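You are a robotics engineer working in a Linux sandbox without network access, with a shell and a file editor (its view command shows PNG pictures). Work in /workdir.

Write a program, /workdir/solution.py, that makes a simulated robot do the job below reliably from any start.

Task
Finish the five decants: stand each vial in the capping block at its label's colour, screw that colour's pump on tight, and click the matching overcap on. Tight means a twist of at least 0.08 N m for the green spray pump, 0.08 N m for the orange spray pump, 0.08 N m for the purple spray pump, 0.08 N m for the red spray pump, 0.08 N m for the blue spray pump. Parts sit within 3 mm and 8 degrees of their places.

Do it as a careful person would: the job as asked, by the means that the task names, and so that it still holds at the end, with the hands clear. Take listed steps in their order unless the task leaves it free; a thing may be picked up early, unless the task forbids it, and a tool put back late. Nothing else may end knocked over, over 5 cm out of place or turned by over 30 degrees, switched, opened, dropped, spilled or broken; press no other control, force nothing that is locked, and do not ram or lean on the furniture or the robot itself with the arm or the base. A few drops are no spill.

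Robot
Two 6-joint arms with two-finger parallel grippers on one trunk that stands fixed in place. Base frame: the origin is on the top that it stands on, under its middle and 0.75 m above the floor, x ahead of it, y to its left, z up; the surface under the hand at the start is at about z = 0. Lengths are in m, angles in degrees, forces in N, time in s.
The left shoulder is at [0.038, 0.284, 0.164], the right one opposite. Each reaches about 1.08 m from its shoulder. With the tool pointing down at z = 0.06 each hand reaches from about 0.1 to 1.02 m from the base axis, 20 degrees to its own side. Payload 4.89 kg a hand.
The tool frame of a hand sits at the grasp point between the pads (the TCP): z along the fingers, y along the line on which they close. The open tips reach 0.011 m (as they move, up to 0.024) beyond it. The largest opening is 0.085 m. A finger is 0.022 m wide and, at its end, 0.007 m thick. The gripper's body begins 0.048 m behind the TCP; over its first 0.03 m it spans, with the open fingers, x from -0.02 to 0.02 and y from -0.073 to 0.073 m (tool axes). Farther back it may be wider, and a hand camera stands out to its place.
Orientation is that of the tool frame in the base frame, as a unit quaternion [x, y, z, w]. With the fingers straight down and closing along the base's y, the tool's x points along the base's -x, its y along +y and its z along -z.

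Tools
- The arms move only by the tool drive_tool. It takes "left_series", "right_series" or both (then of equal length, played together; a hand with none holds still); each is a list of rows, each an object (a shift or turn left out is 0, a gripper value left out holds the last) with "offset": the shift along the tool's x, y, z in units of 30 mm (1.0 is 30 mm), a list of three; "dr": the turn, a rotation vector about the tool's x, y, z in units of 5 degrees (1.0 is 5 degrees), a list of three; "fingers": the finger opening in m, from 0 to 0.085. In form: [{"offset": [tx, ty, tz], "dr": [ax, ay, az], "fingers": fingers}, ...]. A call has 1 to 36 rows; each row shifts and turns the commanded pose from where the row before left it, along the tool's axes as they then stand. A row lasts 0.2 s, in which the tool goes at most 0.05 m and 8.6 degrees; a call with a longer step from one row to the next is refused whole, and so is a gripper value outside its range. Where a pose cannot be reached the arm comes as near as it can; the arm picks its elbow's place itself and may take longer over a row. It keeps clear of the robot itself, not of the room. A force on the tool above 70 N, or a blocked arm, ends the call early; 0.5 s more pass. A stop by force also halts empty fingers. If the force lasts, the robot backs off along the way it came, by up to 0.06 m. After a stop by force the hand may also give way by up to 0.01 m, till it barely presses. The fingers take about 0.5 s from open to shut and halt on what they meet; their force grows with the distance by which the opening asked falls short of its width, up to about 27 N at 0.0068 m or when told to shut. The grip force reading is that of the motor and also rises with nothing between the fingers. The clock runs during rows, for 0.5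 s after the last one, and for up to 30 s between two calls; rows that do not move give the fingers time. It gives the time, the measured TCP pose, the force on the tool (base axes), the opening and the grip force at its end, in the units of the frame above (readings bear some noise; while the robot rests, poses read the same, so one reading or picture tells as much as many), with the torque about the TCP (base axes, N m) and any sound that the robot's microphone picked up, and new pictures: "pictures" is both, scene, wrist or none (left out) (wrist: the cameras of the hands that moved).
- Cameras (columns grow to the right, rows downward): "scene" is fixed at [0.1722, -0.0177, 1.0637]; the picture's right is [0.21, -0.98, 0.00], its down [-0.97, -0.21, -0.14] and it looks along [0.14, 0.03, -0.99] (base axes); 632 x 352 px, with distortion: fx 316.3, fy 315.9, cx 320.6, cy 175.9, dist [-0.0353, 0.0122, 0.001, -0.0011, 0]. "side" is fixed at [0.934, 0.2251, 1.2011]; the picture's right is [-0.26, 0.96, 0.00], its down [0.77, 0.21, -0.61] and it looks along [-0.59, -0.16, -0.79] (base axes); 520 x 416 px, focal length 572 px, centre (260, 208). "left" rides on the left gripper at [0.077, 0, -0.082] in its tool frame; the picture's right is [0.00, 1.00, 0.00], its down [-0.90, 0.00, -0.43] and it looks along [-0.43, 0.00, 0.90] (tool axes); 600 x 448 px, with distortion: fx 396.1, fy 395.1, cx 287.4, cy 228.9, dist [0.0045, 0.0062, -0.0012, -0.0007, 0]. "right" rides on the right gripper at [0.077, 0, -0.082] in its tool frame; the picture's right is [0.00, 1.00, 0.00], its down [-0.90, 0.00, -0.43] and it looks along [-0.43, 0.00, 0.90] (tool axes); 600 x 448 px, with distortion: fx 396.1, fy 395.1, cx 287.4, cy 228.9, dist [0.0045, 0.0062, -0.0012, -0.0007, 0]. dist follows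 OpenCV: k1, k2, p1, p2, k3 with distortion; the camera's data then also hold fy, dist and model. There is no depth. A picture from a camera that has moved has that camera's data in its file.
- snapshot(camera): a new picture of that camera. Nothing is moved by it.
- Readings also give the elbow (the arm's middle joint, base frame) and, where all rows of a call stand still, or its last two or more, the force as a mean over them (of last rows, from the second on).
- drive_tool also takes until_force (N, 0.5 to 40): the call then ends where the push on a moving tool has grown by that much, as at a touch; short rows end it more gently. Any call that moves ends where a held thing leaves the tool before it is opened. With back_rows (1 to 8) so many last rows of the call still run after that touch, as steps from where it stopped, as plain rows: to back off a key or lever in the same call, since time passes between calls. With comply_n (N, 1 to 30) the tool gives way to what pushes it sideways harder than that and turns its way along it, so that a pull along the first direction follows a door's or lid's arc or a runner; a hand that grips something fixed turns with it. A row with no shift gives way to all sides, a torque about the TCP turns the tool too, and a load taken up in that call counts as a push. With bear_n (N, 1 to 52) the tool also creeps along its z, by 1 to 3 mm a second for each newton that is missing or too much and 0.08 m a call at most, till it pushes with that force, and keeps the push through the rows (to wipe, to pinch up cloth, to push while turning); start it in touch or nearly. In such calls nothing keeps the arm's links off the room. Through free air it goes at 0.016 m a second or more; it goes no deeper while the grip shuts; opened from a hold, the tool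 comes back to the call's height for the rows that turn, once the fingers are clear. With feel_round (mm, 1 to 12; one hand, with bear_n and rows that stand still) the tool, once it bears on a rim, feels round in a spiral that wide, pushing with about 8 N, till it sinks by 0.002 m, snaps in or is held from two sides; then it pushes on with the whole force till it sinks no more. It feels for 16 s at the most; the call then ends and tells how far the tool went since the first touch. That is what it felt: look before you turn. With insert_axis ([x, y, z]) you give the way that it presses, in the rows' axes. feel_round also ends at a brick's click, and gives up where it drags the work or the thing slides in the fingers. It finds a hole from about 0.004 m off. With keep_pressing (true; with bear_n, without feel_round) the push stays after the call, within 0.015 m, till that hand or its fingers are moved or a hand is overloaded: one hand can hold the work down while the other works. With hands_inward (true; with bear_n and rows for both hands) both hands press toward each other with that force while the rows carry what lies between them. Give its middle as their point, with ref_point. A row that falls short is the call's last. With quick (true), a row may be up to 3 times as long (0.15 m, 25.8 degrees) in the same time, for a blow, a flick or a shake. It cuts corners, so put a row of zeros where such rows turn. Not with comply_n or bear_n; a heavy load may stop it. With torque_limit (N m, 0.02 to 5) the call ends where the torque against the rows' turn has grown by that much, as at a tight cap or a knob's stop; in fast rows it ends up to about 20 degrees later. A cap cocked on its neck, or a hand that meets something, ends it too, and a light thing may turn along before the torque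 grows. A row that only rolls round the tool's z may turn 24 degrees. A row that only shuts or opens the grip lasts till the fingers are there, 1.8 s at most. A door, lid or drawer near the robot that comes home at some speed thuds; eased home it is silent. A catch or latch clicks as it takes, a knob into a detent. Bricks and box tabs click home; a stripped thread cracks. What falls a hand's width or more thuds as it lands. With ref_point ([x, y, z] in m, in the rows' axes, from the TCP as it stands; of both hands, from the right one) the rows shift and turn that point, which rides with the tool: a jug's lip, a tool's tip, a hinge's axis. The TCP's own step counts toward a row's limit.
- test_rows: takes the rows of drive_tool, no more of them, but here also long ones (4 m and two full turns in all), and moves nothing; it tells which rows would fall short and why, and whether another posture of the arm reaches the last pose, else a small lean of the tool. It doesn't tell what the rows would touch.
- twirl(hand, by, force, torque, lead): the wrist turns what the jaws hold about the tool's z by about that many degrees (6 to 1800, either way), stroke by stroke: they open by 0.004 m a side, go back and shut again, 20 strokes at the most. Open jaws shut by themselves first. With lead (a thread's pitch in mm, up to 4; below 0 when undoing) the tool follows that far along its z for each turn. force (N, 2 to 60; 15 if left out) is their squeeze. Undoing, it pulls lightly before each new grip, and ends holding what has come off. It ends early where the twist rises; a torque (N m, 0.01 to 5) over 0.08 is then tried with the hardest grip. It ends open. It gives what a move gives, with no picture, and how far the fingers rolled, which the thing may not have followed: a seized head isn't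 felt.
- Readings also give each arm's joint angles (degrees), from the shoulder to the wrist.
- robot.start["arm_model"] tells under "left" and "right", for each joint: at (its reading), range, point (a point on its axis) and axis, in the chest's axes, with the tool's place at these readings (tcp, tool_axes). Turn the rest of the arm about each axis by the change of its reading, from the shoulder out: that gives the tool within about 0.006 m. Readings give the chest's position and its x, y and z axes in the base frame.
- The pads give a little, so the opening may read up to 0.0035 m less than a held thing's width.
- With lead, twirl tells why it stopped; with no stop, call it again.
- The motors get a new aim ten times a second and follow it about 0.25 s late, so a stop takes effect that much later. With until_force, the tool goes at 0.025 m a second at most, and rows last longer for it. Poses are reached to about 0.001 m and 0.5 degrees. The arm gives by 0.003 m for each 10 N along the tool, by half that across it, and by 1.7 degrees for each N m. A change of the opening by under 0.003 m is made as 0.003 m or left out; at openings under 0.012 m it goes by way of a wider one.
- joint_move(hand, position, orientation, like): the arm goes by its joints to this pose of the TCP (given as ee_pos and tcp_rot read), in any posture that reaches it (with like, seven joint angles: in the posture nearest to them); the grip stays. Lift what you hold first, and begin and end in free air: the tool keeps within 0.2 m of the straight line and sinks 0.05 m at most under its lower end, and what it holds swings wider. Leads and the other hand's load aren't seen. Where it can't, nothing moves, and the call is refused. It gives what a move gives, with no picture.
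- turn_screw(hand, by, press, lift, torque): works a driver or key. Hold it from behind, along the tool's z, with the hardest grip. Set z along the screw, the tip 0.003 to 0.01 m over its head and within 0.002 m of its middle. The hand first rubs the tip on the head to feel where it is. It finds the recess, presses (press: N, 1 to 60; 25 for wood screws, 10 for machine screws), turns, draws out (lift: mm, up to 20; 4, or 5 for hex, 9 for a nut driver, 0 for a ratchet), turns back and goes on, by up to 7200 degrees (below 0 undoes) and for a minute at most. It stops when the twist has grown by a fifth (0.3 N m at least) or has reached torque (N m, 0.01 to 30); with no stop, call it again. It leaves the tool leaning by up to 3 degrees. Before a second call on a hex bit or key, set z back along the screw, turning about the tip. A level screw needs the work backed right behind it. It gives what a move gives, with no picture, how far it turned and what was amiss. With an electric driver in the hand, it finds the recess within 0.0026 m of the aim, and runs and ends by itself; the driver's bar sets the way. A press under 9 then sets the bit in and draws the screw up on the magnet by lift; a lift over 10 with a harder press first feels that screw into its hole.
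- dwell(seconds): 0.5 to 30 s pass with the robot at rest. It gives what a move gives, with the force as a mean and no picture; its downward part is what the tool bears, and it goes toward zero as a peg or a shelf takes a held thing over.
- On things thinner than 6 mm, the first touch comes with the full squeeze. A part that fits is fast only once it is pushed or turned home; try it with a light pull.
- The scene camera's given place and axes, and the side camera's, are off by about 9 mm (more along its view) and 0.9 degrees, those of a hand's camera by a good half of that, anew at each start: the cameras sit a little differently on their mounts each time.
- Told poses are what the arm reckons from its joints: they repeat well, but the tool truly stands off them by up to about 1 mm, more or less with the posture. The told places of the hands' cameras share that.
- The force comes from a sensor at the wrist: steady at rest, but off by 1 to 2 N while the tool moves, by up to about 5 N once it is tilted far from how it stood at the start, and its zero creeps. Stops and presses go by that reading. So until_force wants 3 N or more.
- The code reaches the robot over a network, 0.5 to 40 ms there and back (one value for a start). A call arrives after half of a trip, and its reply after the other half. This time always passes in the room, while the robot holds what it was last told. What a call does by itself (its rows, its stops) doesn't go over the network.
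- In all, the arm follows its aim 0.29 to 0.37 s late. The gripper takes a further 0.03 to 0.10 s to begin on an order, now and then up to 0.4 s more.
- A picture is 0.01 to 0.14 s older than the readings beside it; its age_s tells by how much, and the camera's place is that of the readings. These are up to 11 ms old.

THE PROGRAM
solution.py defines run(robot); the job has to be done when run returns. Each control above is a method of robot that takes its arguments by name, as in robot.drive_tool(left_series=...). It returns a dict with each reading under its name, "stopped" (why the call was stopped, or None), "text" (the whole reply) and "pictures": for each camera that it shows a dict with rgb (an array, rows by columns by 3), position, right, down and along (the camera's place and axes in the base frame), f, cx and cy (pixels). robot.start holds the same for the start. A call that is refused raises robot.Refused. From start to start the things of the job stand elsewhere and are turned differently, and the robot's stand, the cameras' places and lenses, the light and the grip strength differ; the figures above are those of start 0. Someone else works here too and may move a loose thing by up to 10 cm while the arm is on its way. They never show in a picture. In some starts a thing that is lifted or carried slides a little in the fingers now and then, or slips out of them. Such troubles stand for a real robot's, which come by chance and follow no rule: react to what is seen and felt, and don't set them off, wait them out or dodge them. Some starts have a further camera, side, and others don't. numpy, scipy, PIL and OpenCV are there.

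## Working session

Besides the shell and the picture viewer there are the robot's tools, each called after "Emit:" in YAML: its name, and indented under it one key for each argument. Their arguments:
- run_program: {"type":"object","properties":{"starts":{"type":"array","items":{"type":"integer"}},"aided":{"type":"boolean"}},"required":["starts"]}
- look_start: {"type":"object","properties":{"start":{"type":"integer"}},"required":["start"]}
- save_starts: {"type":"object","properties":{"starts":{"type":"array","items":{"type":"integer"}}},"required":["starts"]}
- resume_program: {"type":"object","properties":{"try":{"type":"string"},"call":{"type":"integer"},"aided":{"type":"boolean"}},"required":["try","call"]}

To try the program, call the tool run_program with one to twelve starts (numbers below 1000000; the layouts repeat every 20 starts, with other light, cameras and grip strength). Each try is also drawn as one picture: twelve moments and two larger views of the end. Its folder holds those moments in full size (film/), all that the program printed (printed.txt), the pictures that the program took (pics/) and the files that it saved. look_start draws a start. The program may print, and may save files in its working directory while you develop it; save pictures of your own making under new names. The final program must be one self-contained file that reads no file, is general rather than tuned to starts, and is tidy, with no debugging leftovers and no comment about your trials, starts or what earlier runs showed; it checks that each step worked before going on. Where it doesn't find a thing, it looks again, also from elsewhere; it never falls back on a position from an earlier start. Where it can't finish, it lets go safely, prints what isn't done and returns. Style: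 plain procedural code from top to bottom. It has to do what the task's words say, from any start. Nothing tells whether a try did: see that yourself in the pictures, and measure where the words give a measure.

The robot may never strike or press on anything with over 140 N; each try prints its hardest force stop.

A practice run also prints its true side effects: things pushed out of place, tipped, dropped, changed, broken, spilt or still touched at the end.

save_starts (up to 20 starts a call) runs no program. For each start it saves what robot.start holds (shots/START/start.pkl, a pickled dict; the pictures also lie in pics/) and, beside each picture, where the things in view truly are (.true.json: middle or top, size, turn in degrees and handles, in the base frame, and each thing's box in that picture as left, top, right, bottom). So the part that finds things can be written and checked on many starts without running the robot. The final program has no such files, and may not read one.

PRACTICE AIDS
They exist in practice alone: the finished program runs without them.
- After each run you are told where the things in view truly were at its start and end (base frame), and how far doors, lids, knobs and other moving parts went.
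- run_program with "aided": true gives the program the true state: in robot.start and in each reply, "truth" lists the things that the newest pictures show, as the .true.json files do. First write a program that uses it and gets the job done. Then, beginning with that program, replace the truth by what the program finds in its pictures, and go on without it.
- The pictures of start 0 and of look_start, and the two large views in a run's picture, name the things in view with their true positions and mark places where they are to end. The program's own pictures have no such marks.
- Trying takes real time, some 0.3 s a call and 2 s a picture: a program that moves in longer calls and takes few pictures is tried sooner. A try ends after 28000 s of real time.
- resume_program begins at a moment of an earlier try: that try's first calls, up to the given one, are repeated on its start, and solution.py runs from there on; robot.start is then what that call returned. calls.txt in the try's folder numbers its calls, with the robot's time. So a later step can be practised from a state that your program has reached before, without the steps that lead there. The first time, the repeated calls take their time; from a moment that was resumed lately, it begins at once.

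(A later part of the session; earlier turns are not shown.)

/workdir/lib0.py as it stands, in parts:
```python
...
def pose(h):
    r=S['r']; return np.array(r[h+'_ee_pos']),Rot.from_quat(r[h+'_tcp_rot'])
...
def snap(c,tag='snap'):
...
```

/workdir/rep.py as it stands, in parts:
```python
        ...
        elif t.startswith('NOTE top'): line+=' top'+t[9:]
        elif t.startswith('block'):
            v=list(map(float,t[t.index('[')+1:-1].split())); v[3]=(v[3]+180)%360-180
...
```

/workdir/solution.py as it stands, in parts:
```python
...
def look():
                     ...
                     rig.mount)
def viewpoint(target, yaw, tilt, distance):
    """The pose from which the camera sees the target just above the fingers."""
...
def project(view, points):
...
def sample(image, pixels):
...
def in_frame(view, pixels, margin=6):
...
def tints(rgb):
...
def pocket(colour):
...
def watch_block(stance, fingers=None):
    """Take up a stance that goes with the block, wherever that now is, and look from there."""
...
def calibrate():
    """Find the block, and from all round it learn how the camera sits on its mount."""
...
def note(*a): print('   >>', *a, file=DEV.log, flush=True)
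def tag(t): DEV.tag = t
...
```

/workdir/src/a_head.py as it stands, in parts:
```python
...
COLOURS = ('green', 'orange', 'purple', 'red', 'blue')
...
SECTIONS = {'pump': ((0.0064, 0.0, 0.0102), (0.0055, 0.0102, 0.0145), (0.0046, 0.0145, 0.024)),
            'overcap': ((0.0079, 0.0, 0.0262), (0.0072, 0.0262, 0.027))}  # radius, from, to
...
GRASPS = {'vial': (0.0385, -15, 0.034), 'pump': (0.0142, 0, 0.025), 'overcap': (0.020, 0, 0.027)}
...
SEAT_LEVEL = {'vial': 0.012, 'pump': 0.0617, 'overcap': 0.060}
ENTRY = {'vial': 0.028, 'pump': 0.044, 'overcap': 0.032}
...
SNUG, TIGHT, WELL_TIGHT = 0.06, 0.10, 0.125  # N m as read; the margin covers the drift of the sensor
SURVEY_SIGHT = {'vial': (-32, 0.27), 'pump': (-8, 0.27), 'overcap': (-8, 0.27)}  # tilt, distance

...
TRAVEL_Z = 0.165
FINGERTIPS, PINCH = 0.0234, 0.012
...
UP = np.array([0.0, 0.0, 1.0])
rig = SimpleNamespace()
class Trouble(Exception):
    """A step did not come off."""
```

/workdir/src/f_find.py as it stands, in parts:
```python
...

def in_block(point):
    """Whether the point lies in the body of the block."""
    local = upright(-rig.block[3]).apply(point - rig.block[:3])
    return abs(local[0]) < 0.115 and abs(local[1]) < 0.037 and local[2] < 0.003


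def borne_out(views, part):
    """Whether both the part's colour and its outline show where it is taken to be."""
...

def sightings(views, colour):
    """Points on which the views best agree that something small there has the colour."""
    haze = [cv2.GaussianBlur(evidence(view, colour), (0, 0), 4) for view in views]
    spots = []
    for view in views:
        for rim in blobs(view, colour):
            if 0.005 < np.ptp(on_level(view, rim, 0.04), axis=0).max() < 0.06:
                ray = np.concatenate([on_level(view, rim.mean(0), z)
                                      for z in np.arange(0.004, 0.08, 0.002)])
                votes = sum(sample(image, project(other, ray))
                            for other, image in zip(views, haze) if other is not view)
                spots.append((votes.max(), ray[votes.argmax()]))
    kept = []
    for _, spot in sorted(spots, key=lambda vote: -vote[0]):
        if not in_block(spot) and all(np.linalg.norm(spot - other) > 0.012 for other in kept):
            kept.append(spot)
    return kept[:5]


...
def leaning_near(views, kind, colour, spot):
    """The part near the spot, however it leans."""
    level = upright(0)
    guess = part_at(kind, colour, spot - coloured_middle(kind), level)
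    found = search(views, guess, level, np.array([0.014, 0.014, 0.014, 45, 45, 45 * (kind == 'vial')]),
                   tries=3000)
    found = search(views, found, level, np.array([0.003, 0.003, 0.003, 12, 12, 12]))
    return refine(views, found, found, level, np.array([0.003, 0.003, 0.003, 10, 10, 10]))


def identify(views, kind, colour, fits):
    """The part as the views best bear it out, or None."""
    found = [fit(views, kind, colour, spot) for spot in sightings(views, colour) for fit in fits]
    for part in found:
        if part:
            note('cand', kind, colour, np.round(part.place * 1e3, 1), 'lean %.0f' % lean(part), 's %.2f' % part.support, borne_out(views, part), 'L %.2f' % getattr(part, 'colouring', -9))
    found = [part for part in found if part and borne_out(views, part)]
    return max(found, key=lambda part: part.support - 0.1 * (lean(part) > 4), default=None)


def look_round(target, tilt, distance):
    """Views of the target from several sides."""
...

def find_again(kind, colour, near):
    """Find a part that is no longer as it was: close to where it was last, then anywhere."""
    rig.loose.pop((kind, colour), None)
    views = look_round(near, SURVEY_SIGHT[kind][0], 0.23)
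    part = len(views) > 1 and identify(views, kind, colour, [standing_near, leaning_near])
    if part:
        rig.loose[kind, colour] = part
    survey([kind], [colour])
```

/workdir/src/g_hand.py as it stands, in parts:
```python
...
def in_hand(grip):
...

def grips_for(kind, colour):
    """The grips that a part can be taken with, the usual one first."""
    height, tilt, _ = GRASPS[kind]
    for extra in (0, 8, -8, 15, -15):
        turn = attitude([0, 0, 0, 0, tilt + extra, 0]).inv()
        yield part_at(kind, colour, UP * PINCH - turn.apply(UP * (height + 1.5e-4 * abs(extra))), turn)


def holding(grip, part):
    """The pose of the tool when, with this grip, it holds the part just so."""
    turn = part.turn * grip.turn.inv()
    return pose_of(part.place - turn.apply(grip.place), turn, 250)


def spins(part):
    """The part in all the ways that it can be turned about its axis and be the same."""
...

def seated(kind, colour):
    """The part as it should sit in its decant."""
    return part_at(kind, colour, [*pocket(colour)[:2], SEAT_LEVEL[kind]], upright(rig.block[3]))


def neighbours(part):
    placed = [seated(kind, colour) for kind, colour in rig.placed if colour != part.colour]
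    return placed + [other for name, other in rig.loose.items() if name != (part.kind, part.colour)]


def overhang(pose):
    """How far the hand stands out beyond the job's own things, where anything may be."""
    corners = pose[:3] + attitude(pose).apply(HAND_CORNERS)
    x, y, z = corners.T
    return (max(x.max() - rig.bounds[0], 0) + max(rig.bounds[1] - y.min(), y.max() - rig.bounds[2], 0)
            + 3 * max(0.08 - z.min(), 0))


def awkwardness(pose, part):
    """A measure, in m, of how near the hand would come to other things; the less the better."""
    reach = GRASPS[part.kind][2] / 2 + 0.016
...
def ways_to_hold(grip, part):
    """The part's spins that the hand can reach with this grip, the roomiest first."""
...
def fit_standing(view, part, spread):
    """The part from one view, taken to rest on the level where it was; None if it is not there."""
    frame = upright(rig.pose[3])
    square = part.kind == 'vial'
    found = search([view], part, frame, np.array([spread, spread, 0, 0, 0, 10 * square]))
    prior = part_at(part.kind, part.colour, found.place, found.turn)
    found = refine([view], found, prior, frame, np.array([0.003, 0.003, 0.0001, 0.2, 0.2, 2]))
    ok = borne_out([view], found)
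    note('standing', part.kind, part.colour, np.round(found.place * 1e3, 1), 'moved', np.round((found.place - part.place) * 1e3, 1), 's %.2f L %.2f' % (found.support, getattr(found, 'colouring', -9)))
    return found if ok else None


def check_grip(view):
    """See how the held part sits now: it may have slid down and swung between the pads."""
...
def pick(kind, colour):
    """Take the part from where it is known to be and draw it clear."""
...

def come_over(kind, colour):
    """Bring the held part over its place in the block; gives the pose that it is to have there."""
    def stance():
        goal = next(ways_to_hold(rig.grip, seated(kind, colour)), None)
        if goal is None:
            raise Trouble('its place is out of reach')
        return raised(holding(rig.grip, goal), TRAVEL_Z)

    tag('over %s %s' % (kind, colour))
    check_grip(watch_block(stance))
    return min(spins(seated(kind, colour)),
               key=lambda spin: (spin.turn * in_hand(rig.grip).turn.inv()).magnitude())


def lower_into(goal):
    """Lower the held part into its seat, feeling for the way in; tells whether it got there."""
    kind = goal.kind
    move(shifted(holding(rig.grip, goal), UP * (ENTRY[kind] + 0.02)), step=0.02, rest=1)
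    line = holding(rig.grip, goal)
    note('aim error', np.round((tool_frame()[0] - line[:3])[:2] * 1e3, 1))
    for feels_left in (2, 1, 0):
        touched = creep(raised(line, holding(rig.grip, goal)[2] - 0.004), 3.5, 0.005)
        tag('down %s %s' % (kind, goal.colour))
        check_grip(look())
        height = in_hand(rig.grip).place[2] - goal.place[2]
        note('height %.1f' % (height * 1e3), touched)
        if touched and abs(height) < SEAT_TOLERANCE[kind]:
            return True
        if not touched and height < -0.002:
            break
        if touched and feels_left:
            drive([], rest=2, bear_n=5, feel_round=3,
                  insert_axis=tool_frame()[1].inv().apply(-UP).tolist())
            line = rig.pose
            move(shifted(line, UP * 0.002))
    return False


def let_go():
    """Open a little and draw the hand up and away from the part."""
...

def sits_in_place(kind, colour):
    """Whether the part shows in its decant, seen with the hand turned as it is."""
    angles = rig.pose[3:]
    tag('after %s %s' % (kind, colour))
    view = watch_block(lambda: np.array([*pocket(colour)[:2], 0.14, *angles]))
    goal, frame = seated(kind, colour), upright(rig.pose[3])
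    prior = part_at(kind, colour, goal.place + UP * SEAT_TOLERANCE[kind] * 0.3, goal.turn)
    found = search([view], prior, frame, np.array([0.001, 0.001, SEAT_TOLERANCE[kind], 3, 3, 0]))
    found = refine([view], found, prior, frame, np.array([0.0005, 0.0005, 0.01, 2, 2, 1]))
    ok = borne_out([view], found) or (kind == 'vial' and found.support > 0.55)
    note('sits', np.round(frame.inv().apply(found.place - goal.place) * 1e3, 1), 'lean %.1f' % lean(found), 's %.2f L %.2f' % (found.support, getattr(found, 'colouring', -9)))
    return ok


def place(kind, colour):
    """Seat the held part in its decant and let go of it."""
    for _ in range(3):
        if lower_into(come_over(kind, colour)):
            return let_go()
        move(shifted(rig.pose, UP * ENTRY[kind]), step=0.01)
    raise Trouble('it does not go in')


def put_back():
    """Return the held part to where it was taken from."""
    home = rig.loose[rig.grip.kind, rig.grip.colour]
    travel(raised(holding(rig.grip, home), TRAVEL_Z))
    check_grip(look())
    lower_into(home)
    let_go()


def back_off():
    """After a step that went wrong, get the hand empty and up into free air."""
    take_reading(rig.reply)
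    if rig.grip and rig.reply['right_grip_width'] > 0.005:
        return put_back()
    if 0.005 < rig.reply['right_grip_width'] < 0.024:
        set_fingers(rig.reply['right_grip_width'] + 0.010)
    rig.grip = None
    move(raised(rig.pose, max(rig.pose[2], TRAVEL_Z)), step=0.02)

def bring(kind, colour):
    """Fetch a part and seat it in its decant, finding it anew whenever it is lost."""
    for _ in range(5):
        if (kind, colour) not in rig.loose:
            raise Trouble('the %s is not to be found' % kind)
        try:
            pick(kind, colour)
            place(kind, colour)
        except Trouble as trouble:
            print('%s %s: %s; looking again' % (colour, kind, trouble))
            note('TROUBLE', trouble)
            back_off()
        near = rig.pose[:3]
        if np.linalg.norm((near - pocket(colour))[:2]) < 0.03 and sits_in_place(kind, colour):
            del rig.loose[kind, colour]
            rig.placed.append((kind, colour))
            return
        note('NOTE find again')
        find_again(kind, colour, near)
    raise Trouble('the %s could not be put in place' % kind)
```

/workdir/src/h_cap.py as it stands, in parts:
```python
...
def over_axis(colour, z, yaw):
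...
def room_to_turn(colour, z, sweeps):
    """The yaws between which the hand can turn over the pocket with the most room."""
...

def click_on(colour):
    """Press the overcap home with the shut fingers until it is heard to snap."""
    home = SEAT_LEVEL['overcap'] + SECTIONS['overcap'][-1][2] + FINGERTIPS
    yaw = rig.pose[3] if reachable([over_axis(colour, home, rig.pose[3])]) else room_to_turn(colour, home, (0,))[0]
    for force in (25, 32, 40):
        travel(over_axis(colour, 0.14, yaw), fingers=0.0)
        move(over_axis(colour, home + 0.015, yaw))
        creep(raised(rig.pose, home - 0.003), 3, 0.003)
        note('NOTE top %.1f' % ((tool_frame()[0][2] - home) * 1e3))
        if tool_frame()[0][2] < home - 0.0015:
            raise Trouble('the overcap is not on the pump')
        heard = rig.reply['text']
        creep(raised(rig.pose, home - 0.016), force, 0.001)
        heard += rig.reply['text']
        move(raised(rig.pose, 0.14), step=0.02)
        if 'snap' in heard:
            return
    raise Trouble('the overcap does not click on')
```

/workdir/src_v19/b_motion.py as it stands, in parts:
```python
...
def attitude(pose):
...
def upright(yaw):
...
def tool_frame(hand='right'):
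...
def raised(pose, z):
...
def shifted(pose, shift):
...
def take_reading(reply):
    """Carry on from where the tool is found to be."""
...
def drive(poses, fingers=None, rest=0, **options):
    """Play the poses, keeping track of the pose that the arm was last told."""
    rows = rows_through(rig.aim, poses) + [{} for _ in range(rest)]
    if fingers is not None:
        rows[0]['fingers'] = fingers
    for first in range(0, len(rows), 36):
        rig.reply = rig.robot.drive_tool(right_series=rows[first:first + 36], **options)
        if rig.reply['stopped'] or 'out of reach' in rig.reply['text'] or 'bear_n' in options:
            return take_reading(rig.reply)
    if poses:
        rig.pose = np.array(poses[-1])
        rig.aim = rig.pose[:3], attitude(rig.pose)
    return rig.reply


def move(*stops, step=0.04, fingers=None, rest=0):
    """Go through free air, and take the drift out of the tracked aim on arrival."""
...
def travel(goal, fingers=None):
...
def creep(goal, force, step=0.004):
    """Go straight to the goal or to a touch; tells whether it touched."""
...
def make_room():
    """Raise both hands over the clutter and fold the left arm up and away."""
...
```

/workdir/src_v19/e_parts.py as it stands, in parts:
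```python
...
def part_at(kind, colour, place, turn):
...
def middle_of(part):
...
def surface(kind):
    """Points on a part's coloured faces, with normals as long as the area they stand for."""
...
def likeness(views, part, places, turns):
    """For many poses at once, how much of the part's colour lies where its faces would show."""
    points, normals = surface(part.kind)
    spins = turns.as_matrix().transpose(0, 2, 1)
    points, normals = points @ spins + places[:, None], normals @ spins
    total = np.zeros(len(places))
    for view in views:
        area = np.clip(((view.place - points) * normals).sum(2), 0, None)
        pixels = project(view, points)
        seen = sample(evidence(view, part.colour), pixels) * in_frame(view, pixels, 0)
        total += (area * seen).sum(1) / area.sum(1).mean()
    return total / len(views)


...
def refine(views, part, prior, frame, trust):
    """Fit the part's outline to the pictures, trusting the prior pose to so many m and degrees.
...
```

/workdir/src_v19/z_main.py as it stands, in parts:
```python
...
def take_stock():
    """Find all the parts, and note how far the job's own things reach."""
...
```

```bash
cd /workdir && cat > ed.py <<'E'
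def sub(f,a,b,n=1):
    s=open('src/'+f).read(); assert s.count(a)>=1,(f,a); open('src/'+f,'w').write(s.replace(a,b) if n==0 else s.replace(a,b,n))
def between(f,a,b,new):
    s=open('src/'+f).read(); i=s.index(a); j=s.index(b,i) if b else len(s); open('src/'+f,'w').write(s[:i]+new+s[j:])
E
python - <<'E'
from ed import *
sub('a_head.py',"SURVEY_SIGHT =","LEAST_TINT = {'vial': 0.13, 'pump': 0.5, 'overcap': 0.5}\nSURVEY_SIGHT =")
sub('b_motion.py',"""        if rig.reply['stopped'] or 'out of reach'""","""        rig.snapped |= 'snap' in rig.reply['text']
        if rig.reply['stopped'] or 'out of reach'""")
sub('e_parts.py','/ area.sum(1).mean()','/ (area.sum(1).mean() + 1e-12)')
between('f_find.py','def in_block','def sightings','''def seated(kind, colour):
    """The part as it should sit in its decant."""
    return part_at(kind, colour, [*pocket(colour)[:2], SEAT_LEVEL[kind]], upright(rig.block[3]))


def in_block(point):
    """Whether the point lies in the body of the block."""
    local = upright(-rig.block[3]).apply(point - rig.block[:3])
    return abs(local[0]) < 0.115 and abs(local[1]) < 0.037 and local[2] < 0.003


def colouring(views, part):
    """How well the part's colour shows on it, from -1 to 1, in the views that it lies in."""
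    seeing = [view for view in views if in_frame(view, project(view, middle_of(part)), 15)]
    if len(seeing) < min(2, len(views)):
        return -1
    return likeness(seeing, part, part.place[None], Rotation.concatenate([part.turn]))[0]


''')
sub('f_find.py','if not in_block(spot) and all(np.linalg.norm(spot - other) > 0.012 for other in kept):','''if (spot[0] > 0.05 and not in_block(spot)
                and all(np.linalg.norm(spot - other) > 0.012 for other in kept)):''')
sub('f_find.py','''"""The part near the spot, however it leans."""''','''"""The part near the spot, however it leans; None if that is its seat or its fellow's place."""''')
sub('f_find.py','''    return refine(views, found, found, level, np.array([0.003, 0.003, 0.003, 10, 10, 10]))
''','''    found = refine(views, found, found, level, np.array([0.003, 0.003, 0.003, 10, 10, 10]))
    known = [rig.loose.get((other, colour)) or seated(other, colour) for other in GRASPS]
    if all(np.linalg.norm(middle_of(other) - middle_of(found)) > 0.007 for other in known):
        return found
    return None
''')
sub('f_find.py',"borne_out(views, part), 'L %.2f' % getattr(part, 'colouring', -9))","True, 'L %.2f' % colouring(views, part))")
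sub('f_find.py',"if part and borne_out(views, part)]","if part and part.support > 0.5 and colouring(views, part) > 0.1]")
sub('f_find.py','''def find_again(kind, colour, near):
    """Find a part that is no longer as it was: close to where it was last, then anywhere."""''','''def find_again(kind, colour):
    """Find a part that is no longer as it was: under the hand, then anywhere."""''')
sub('f_find.py','look_round(near, SURVEY','look_round(rig.pose[:3], SURVEY')
between('g_hand.py','def seated','def neighbours','')
sub('g_hand.py',"    ok = borne_out([view], found)\n","")
sub('g_hand.py',"""'s %.2f L %.2f' % (found.support, getattr(found, 'colouring', -9)))
    return found if ok else None""","""'s %.2f L %.2f' % (found.support, colouring([view], found)))
    return found if found.support + colouring([view], found) > 0.6 else None""")
between('g_hand.py','def come_over','def lower_into','''def look_over(kind, colour, grips, z):
    """Look from above the part's seat, with the hand turned as the first grip that suits needs."""
    def stance():
        for grip in grips:
            for spin in ways_to_hold(grip, seated(kind, colour)):
                return raised(holding(grip, spin), z)
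        raise Trouble('its place is out of reach')

    return watch_block(stance)


''')
between('g_hand.py','def sits_in_place','def put_back','''def place(kind, colour):
    """Seat the held part in its decant and let go of it."""
    for _ in range(3):
        tag('over %s %s' % (kind, colour))
        check_grip(look_over(kind, colour, [rig.grip], TRAVEL_Z))
        goal = min(spins(seated(kind, colour)),
                   key=lambda spin: (spin.turn * in_hand(rig.grip).turn.inv()).magnitude())
        if lower_into(goal):
            return let_go()
        move(shifted(rig.pose, UP * ENTRY[kind]), step=0.01)
    raise Trouble('it does not go in')


def shows_in_place(kind, colour):
    """Whether a strong colour shows where the faces of the seated part should be."""
    tag('after %s %s' % (kind, colour))
    view = look_over(kind, colour, grips_for(kind, colour), 0.14)
    part = seated(kind, colour)
    points, normals = (part.turn.apply(vectors) for vectors in surface(kind))
    area = np.clip(((view.place - part.place - points) * normals).sum(1), 0, None)
    tint = area @ tints(sample(view.rgb, project(view, part.place + points))) / area.sum()
    note('tint %.2f' % (np.linalg.norm(tint - rig.cast) / LEAST_TINT[kind]))
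    return np.linalg.norm(tint - rig.cast) > LEAST_TINT[kind]


''')
between('g_hand.py','def grips_for','def holding','''def grips_for(kind, colour):
    """The grips that a part can be taken with, the usual one first."""
    height, tilt, _ = GRASPS[kind]
    grips = []
    for extra in (0, 8, -8, 15, -15):
        turn = attitude([0, 0, 0, 0, tilt + extra, 0]).inv()
        pinched = turn.apply(UP * (height + 1.5e-4 * abs(extra)))
        grips.append(part_at(kind, colour, UP * PINCH - pinched, turn))
    return grips


''')
between('g_hand.py','\n\ndef bring',None,'')
between('h_cap.py','def click_on',None,'''def click_on(colour):
    """Press the overcap home with the shut fingers; it has to be heard to snap."""
    home = SEAT_LEVEL['overcap'] + SECTIONS['overcap'][-1][2] + FINGERTIPS
    yaw, _ = room_to_turn(colour, home, (0,))
    travel(over_axis(colour, 0.14, yaw), fingers=0.0)
    for force in (25, 32, 40):
        move(over_axis(colour, home + 0.016, yaw))
        creep(raised(rig.pose, home - 0.003), 3, 0.003)
        proud = tool_frame()[0][2] - home
        note('NOTE top %.1f' % (proud * 1e3))
        if proud < -0.0015:
            raise Trouble('the overcap is not on the pump')
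        if proud > 0.005:
            drive([], rest=2, bear_n=4, feel_round=2)
            continue
        creep(raised(rig.pose, home - 0.016), force, 0.001)
        if rig.snapped:
            return move(raised(rig.pose, 0.14), step=0.02)
    raise Trouble('the overcap does not click on')
''')
between('z_main.py','def run',None,'''def fit_on(kind, colour, fasten):
    """Fetch a part, seat it in its decant and fasten it; whenever it is lost, find it anew."""
    rig.snapped = False
    for tries_left in (4, 3, 2, 1, 0):
        try:
            if (kind, colour) in rig.loose:
                pick(kind, colour)
                place(kind, colour)
                del rig.loose[kind, colour]
            if not shows_in_place(kind, colour):
                raise Trouble('it does not show in its place')
            if fasten:
                fasten(colour)
            return rig.placed.append((kind, colour))
        except Trouble as trouble:
            print('%s %s: %s' % (colour, kind, trouble))
            note('TROUBLE', trouble)
            back_off()
            if tries_left:
                find_again(kind, colour)


def run(robot):
    rig.robot, rig.loose, rig.placed, rig.grip, rig.snapped = robot, {}, [], None, False
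    take_reading(robot.start)
    try:
        make_room()
        calibrate()
        note('mount', np.round(rig.mount[:3] * 1e3, 2), np.round(np.degrees(rig.mount[3:]), 2), np.round(rig.block, 4), rig.order)
        take_stock()
        for kind, below, fasten in (('vial', None, None), ('pump', 'vial', screw_on),
                                    ('overcap', 'pump', click_on)):
            for colour in COLOURS:
                if below is None or (below, colour) in rig.placed:
                    note('=====', kind, colour)
                    fit_on(kind, colour, fasten)
        travel(viewpoint(rig.block[:3], 230, -10, 0.3), fingers=0.085)
        tag('end'); look()
    except (Trouble, robot.Refused) as trouble:
        print('Stopped:', trouble)
        note('STOPPED', trouble)
    undone = ['%s %s' % (colour, kind) for colour in COLOURS for kind in GRASPS
              if (kind, colour) not in rig.placed]
    print('Not done: ' + ', '.join(undone) if undone else 'All five decants are finished.')
''')
s=open('rep.py').read()
s=s.replace("        elif t.startswith('block'):","        elif t.startswith('tint'):\n            if float(t[5:])<1.5: line+=' '+t\n        elif t.startswith('block'):")
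open('rep.py','w').write(s)
E
./build.sh z_main; python -m pyflakes solution.py 2>/dev/null | head
```

```text
(no output)
```

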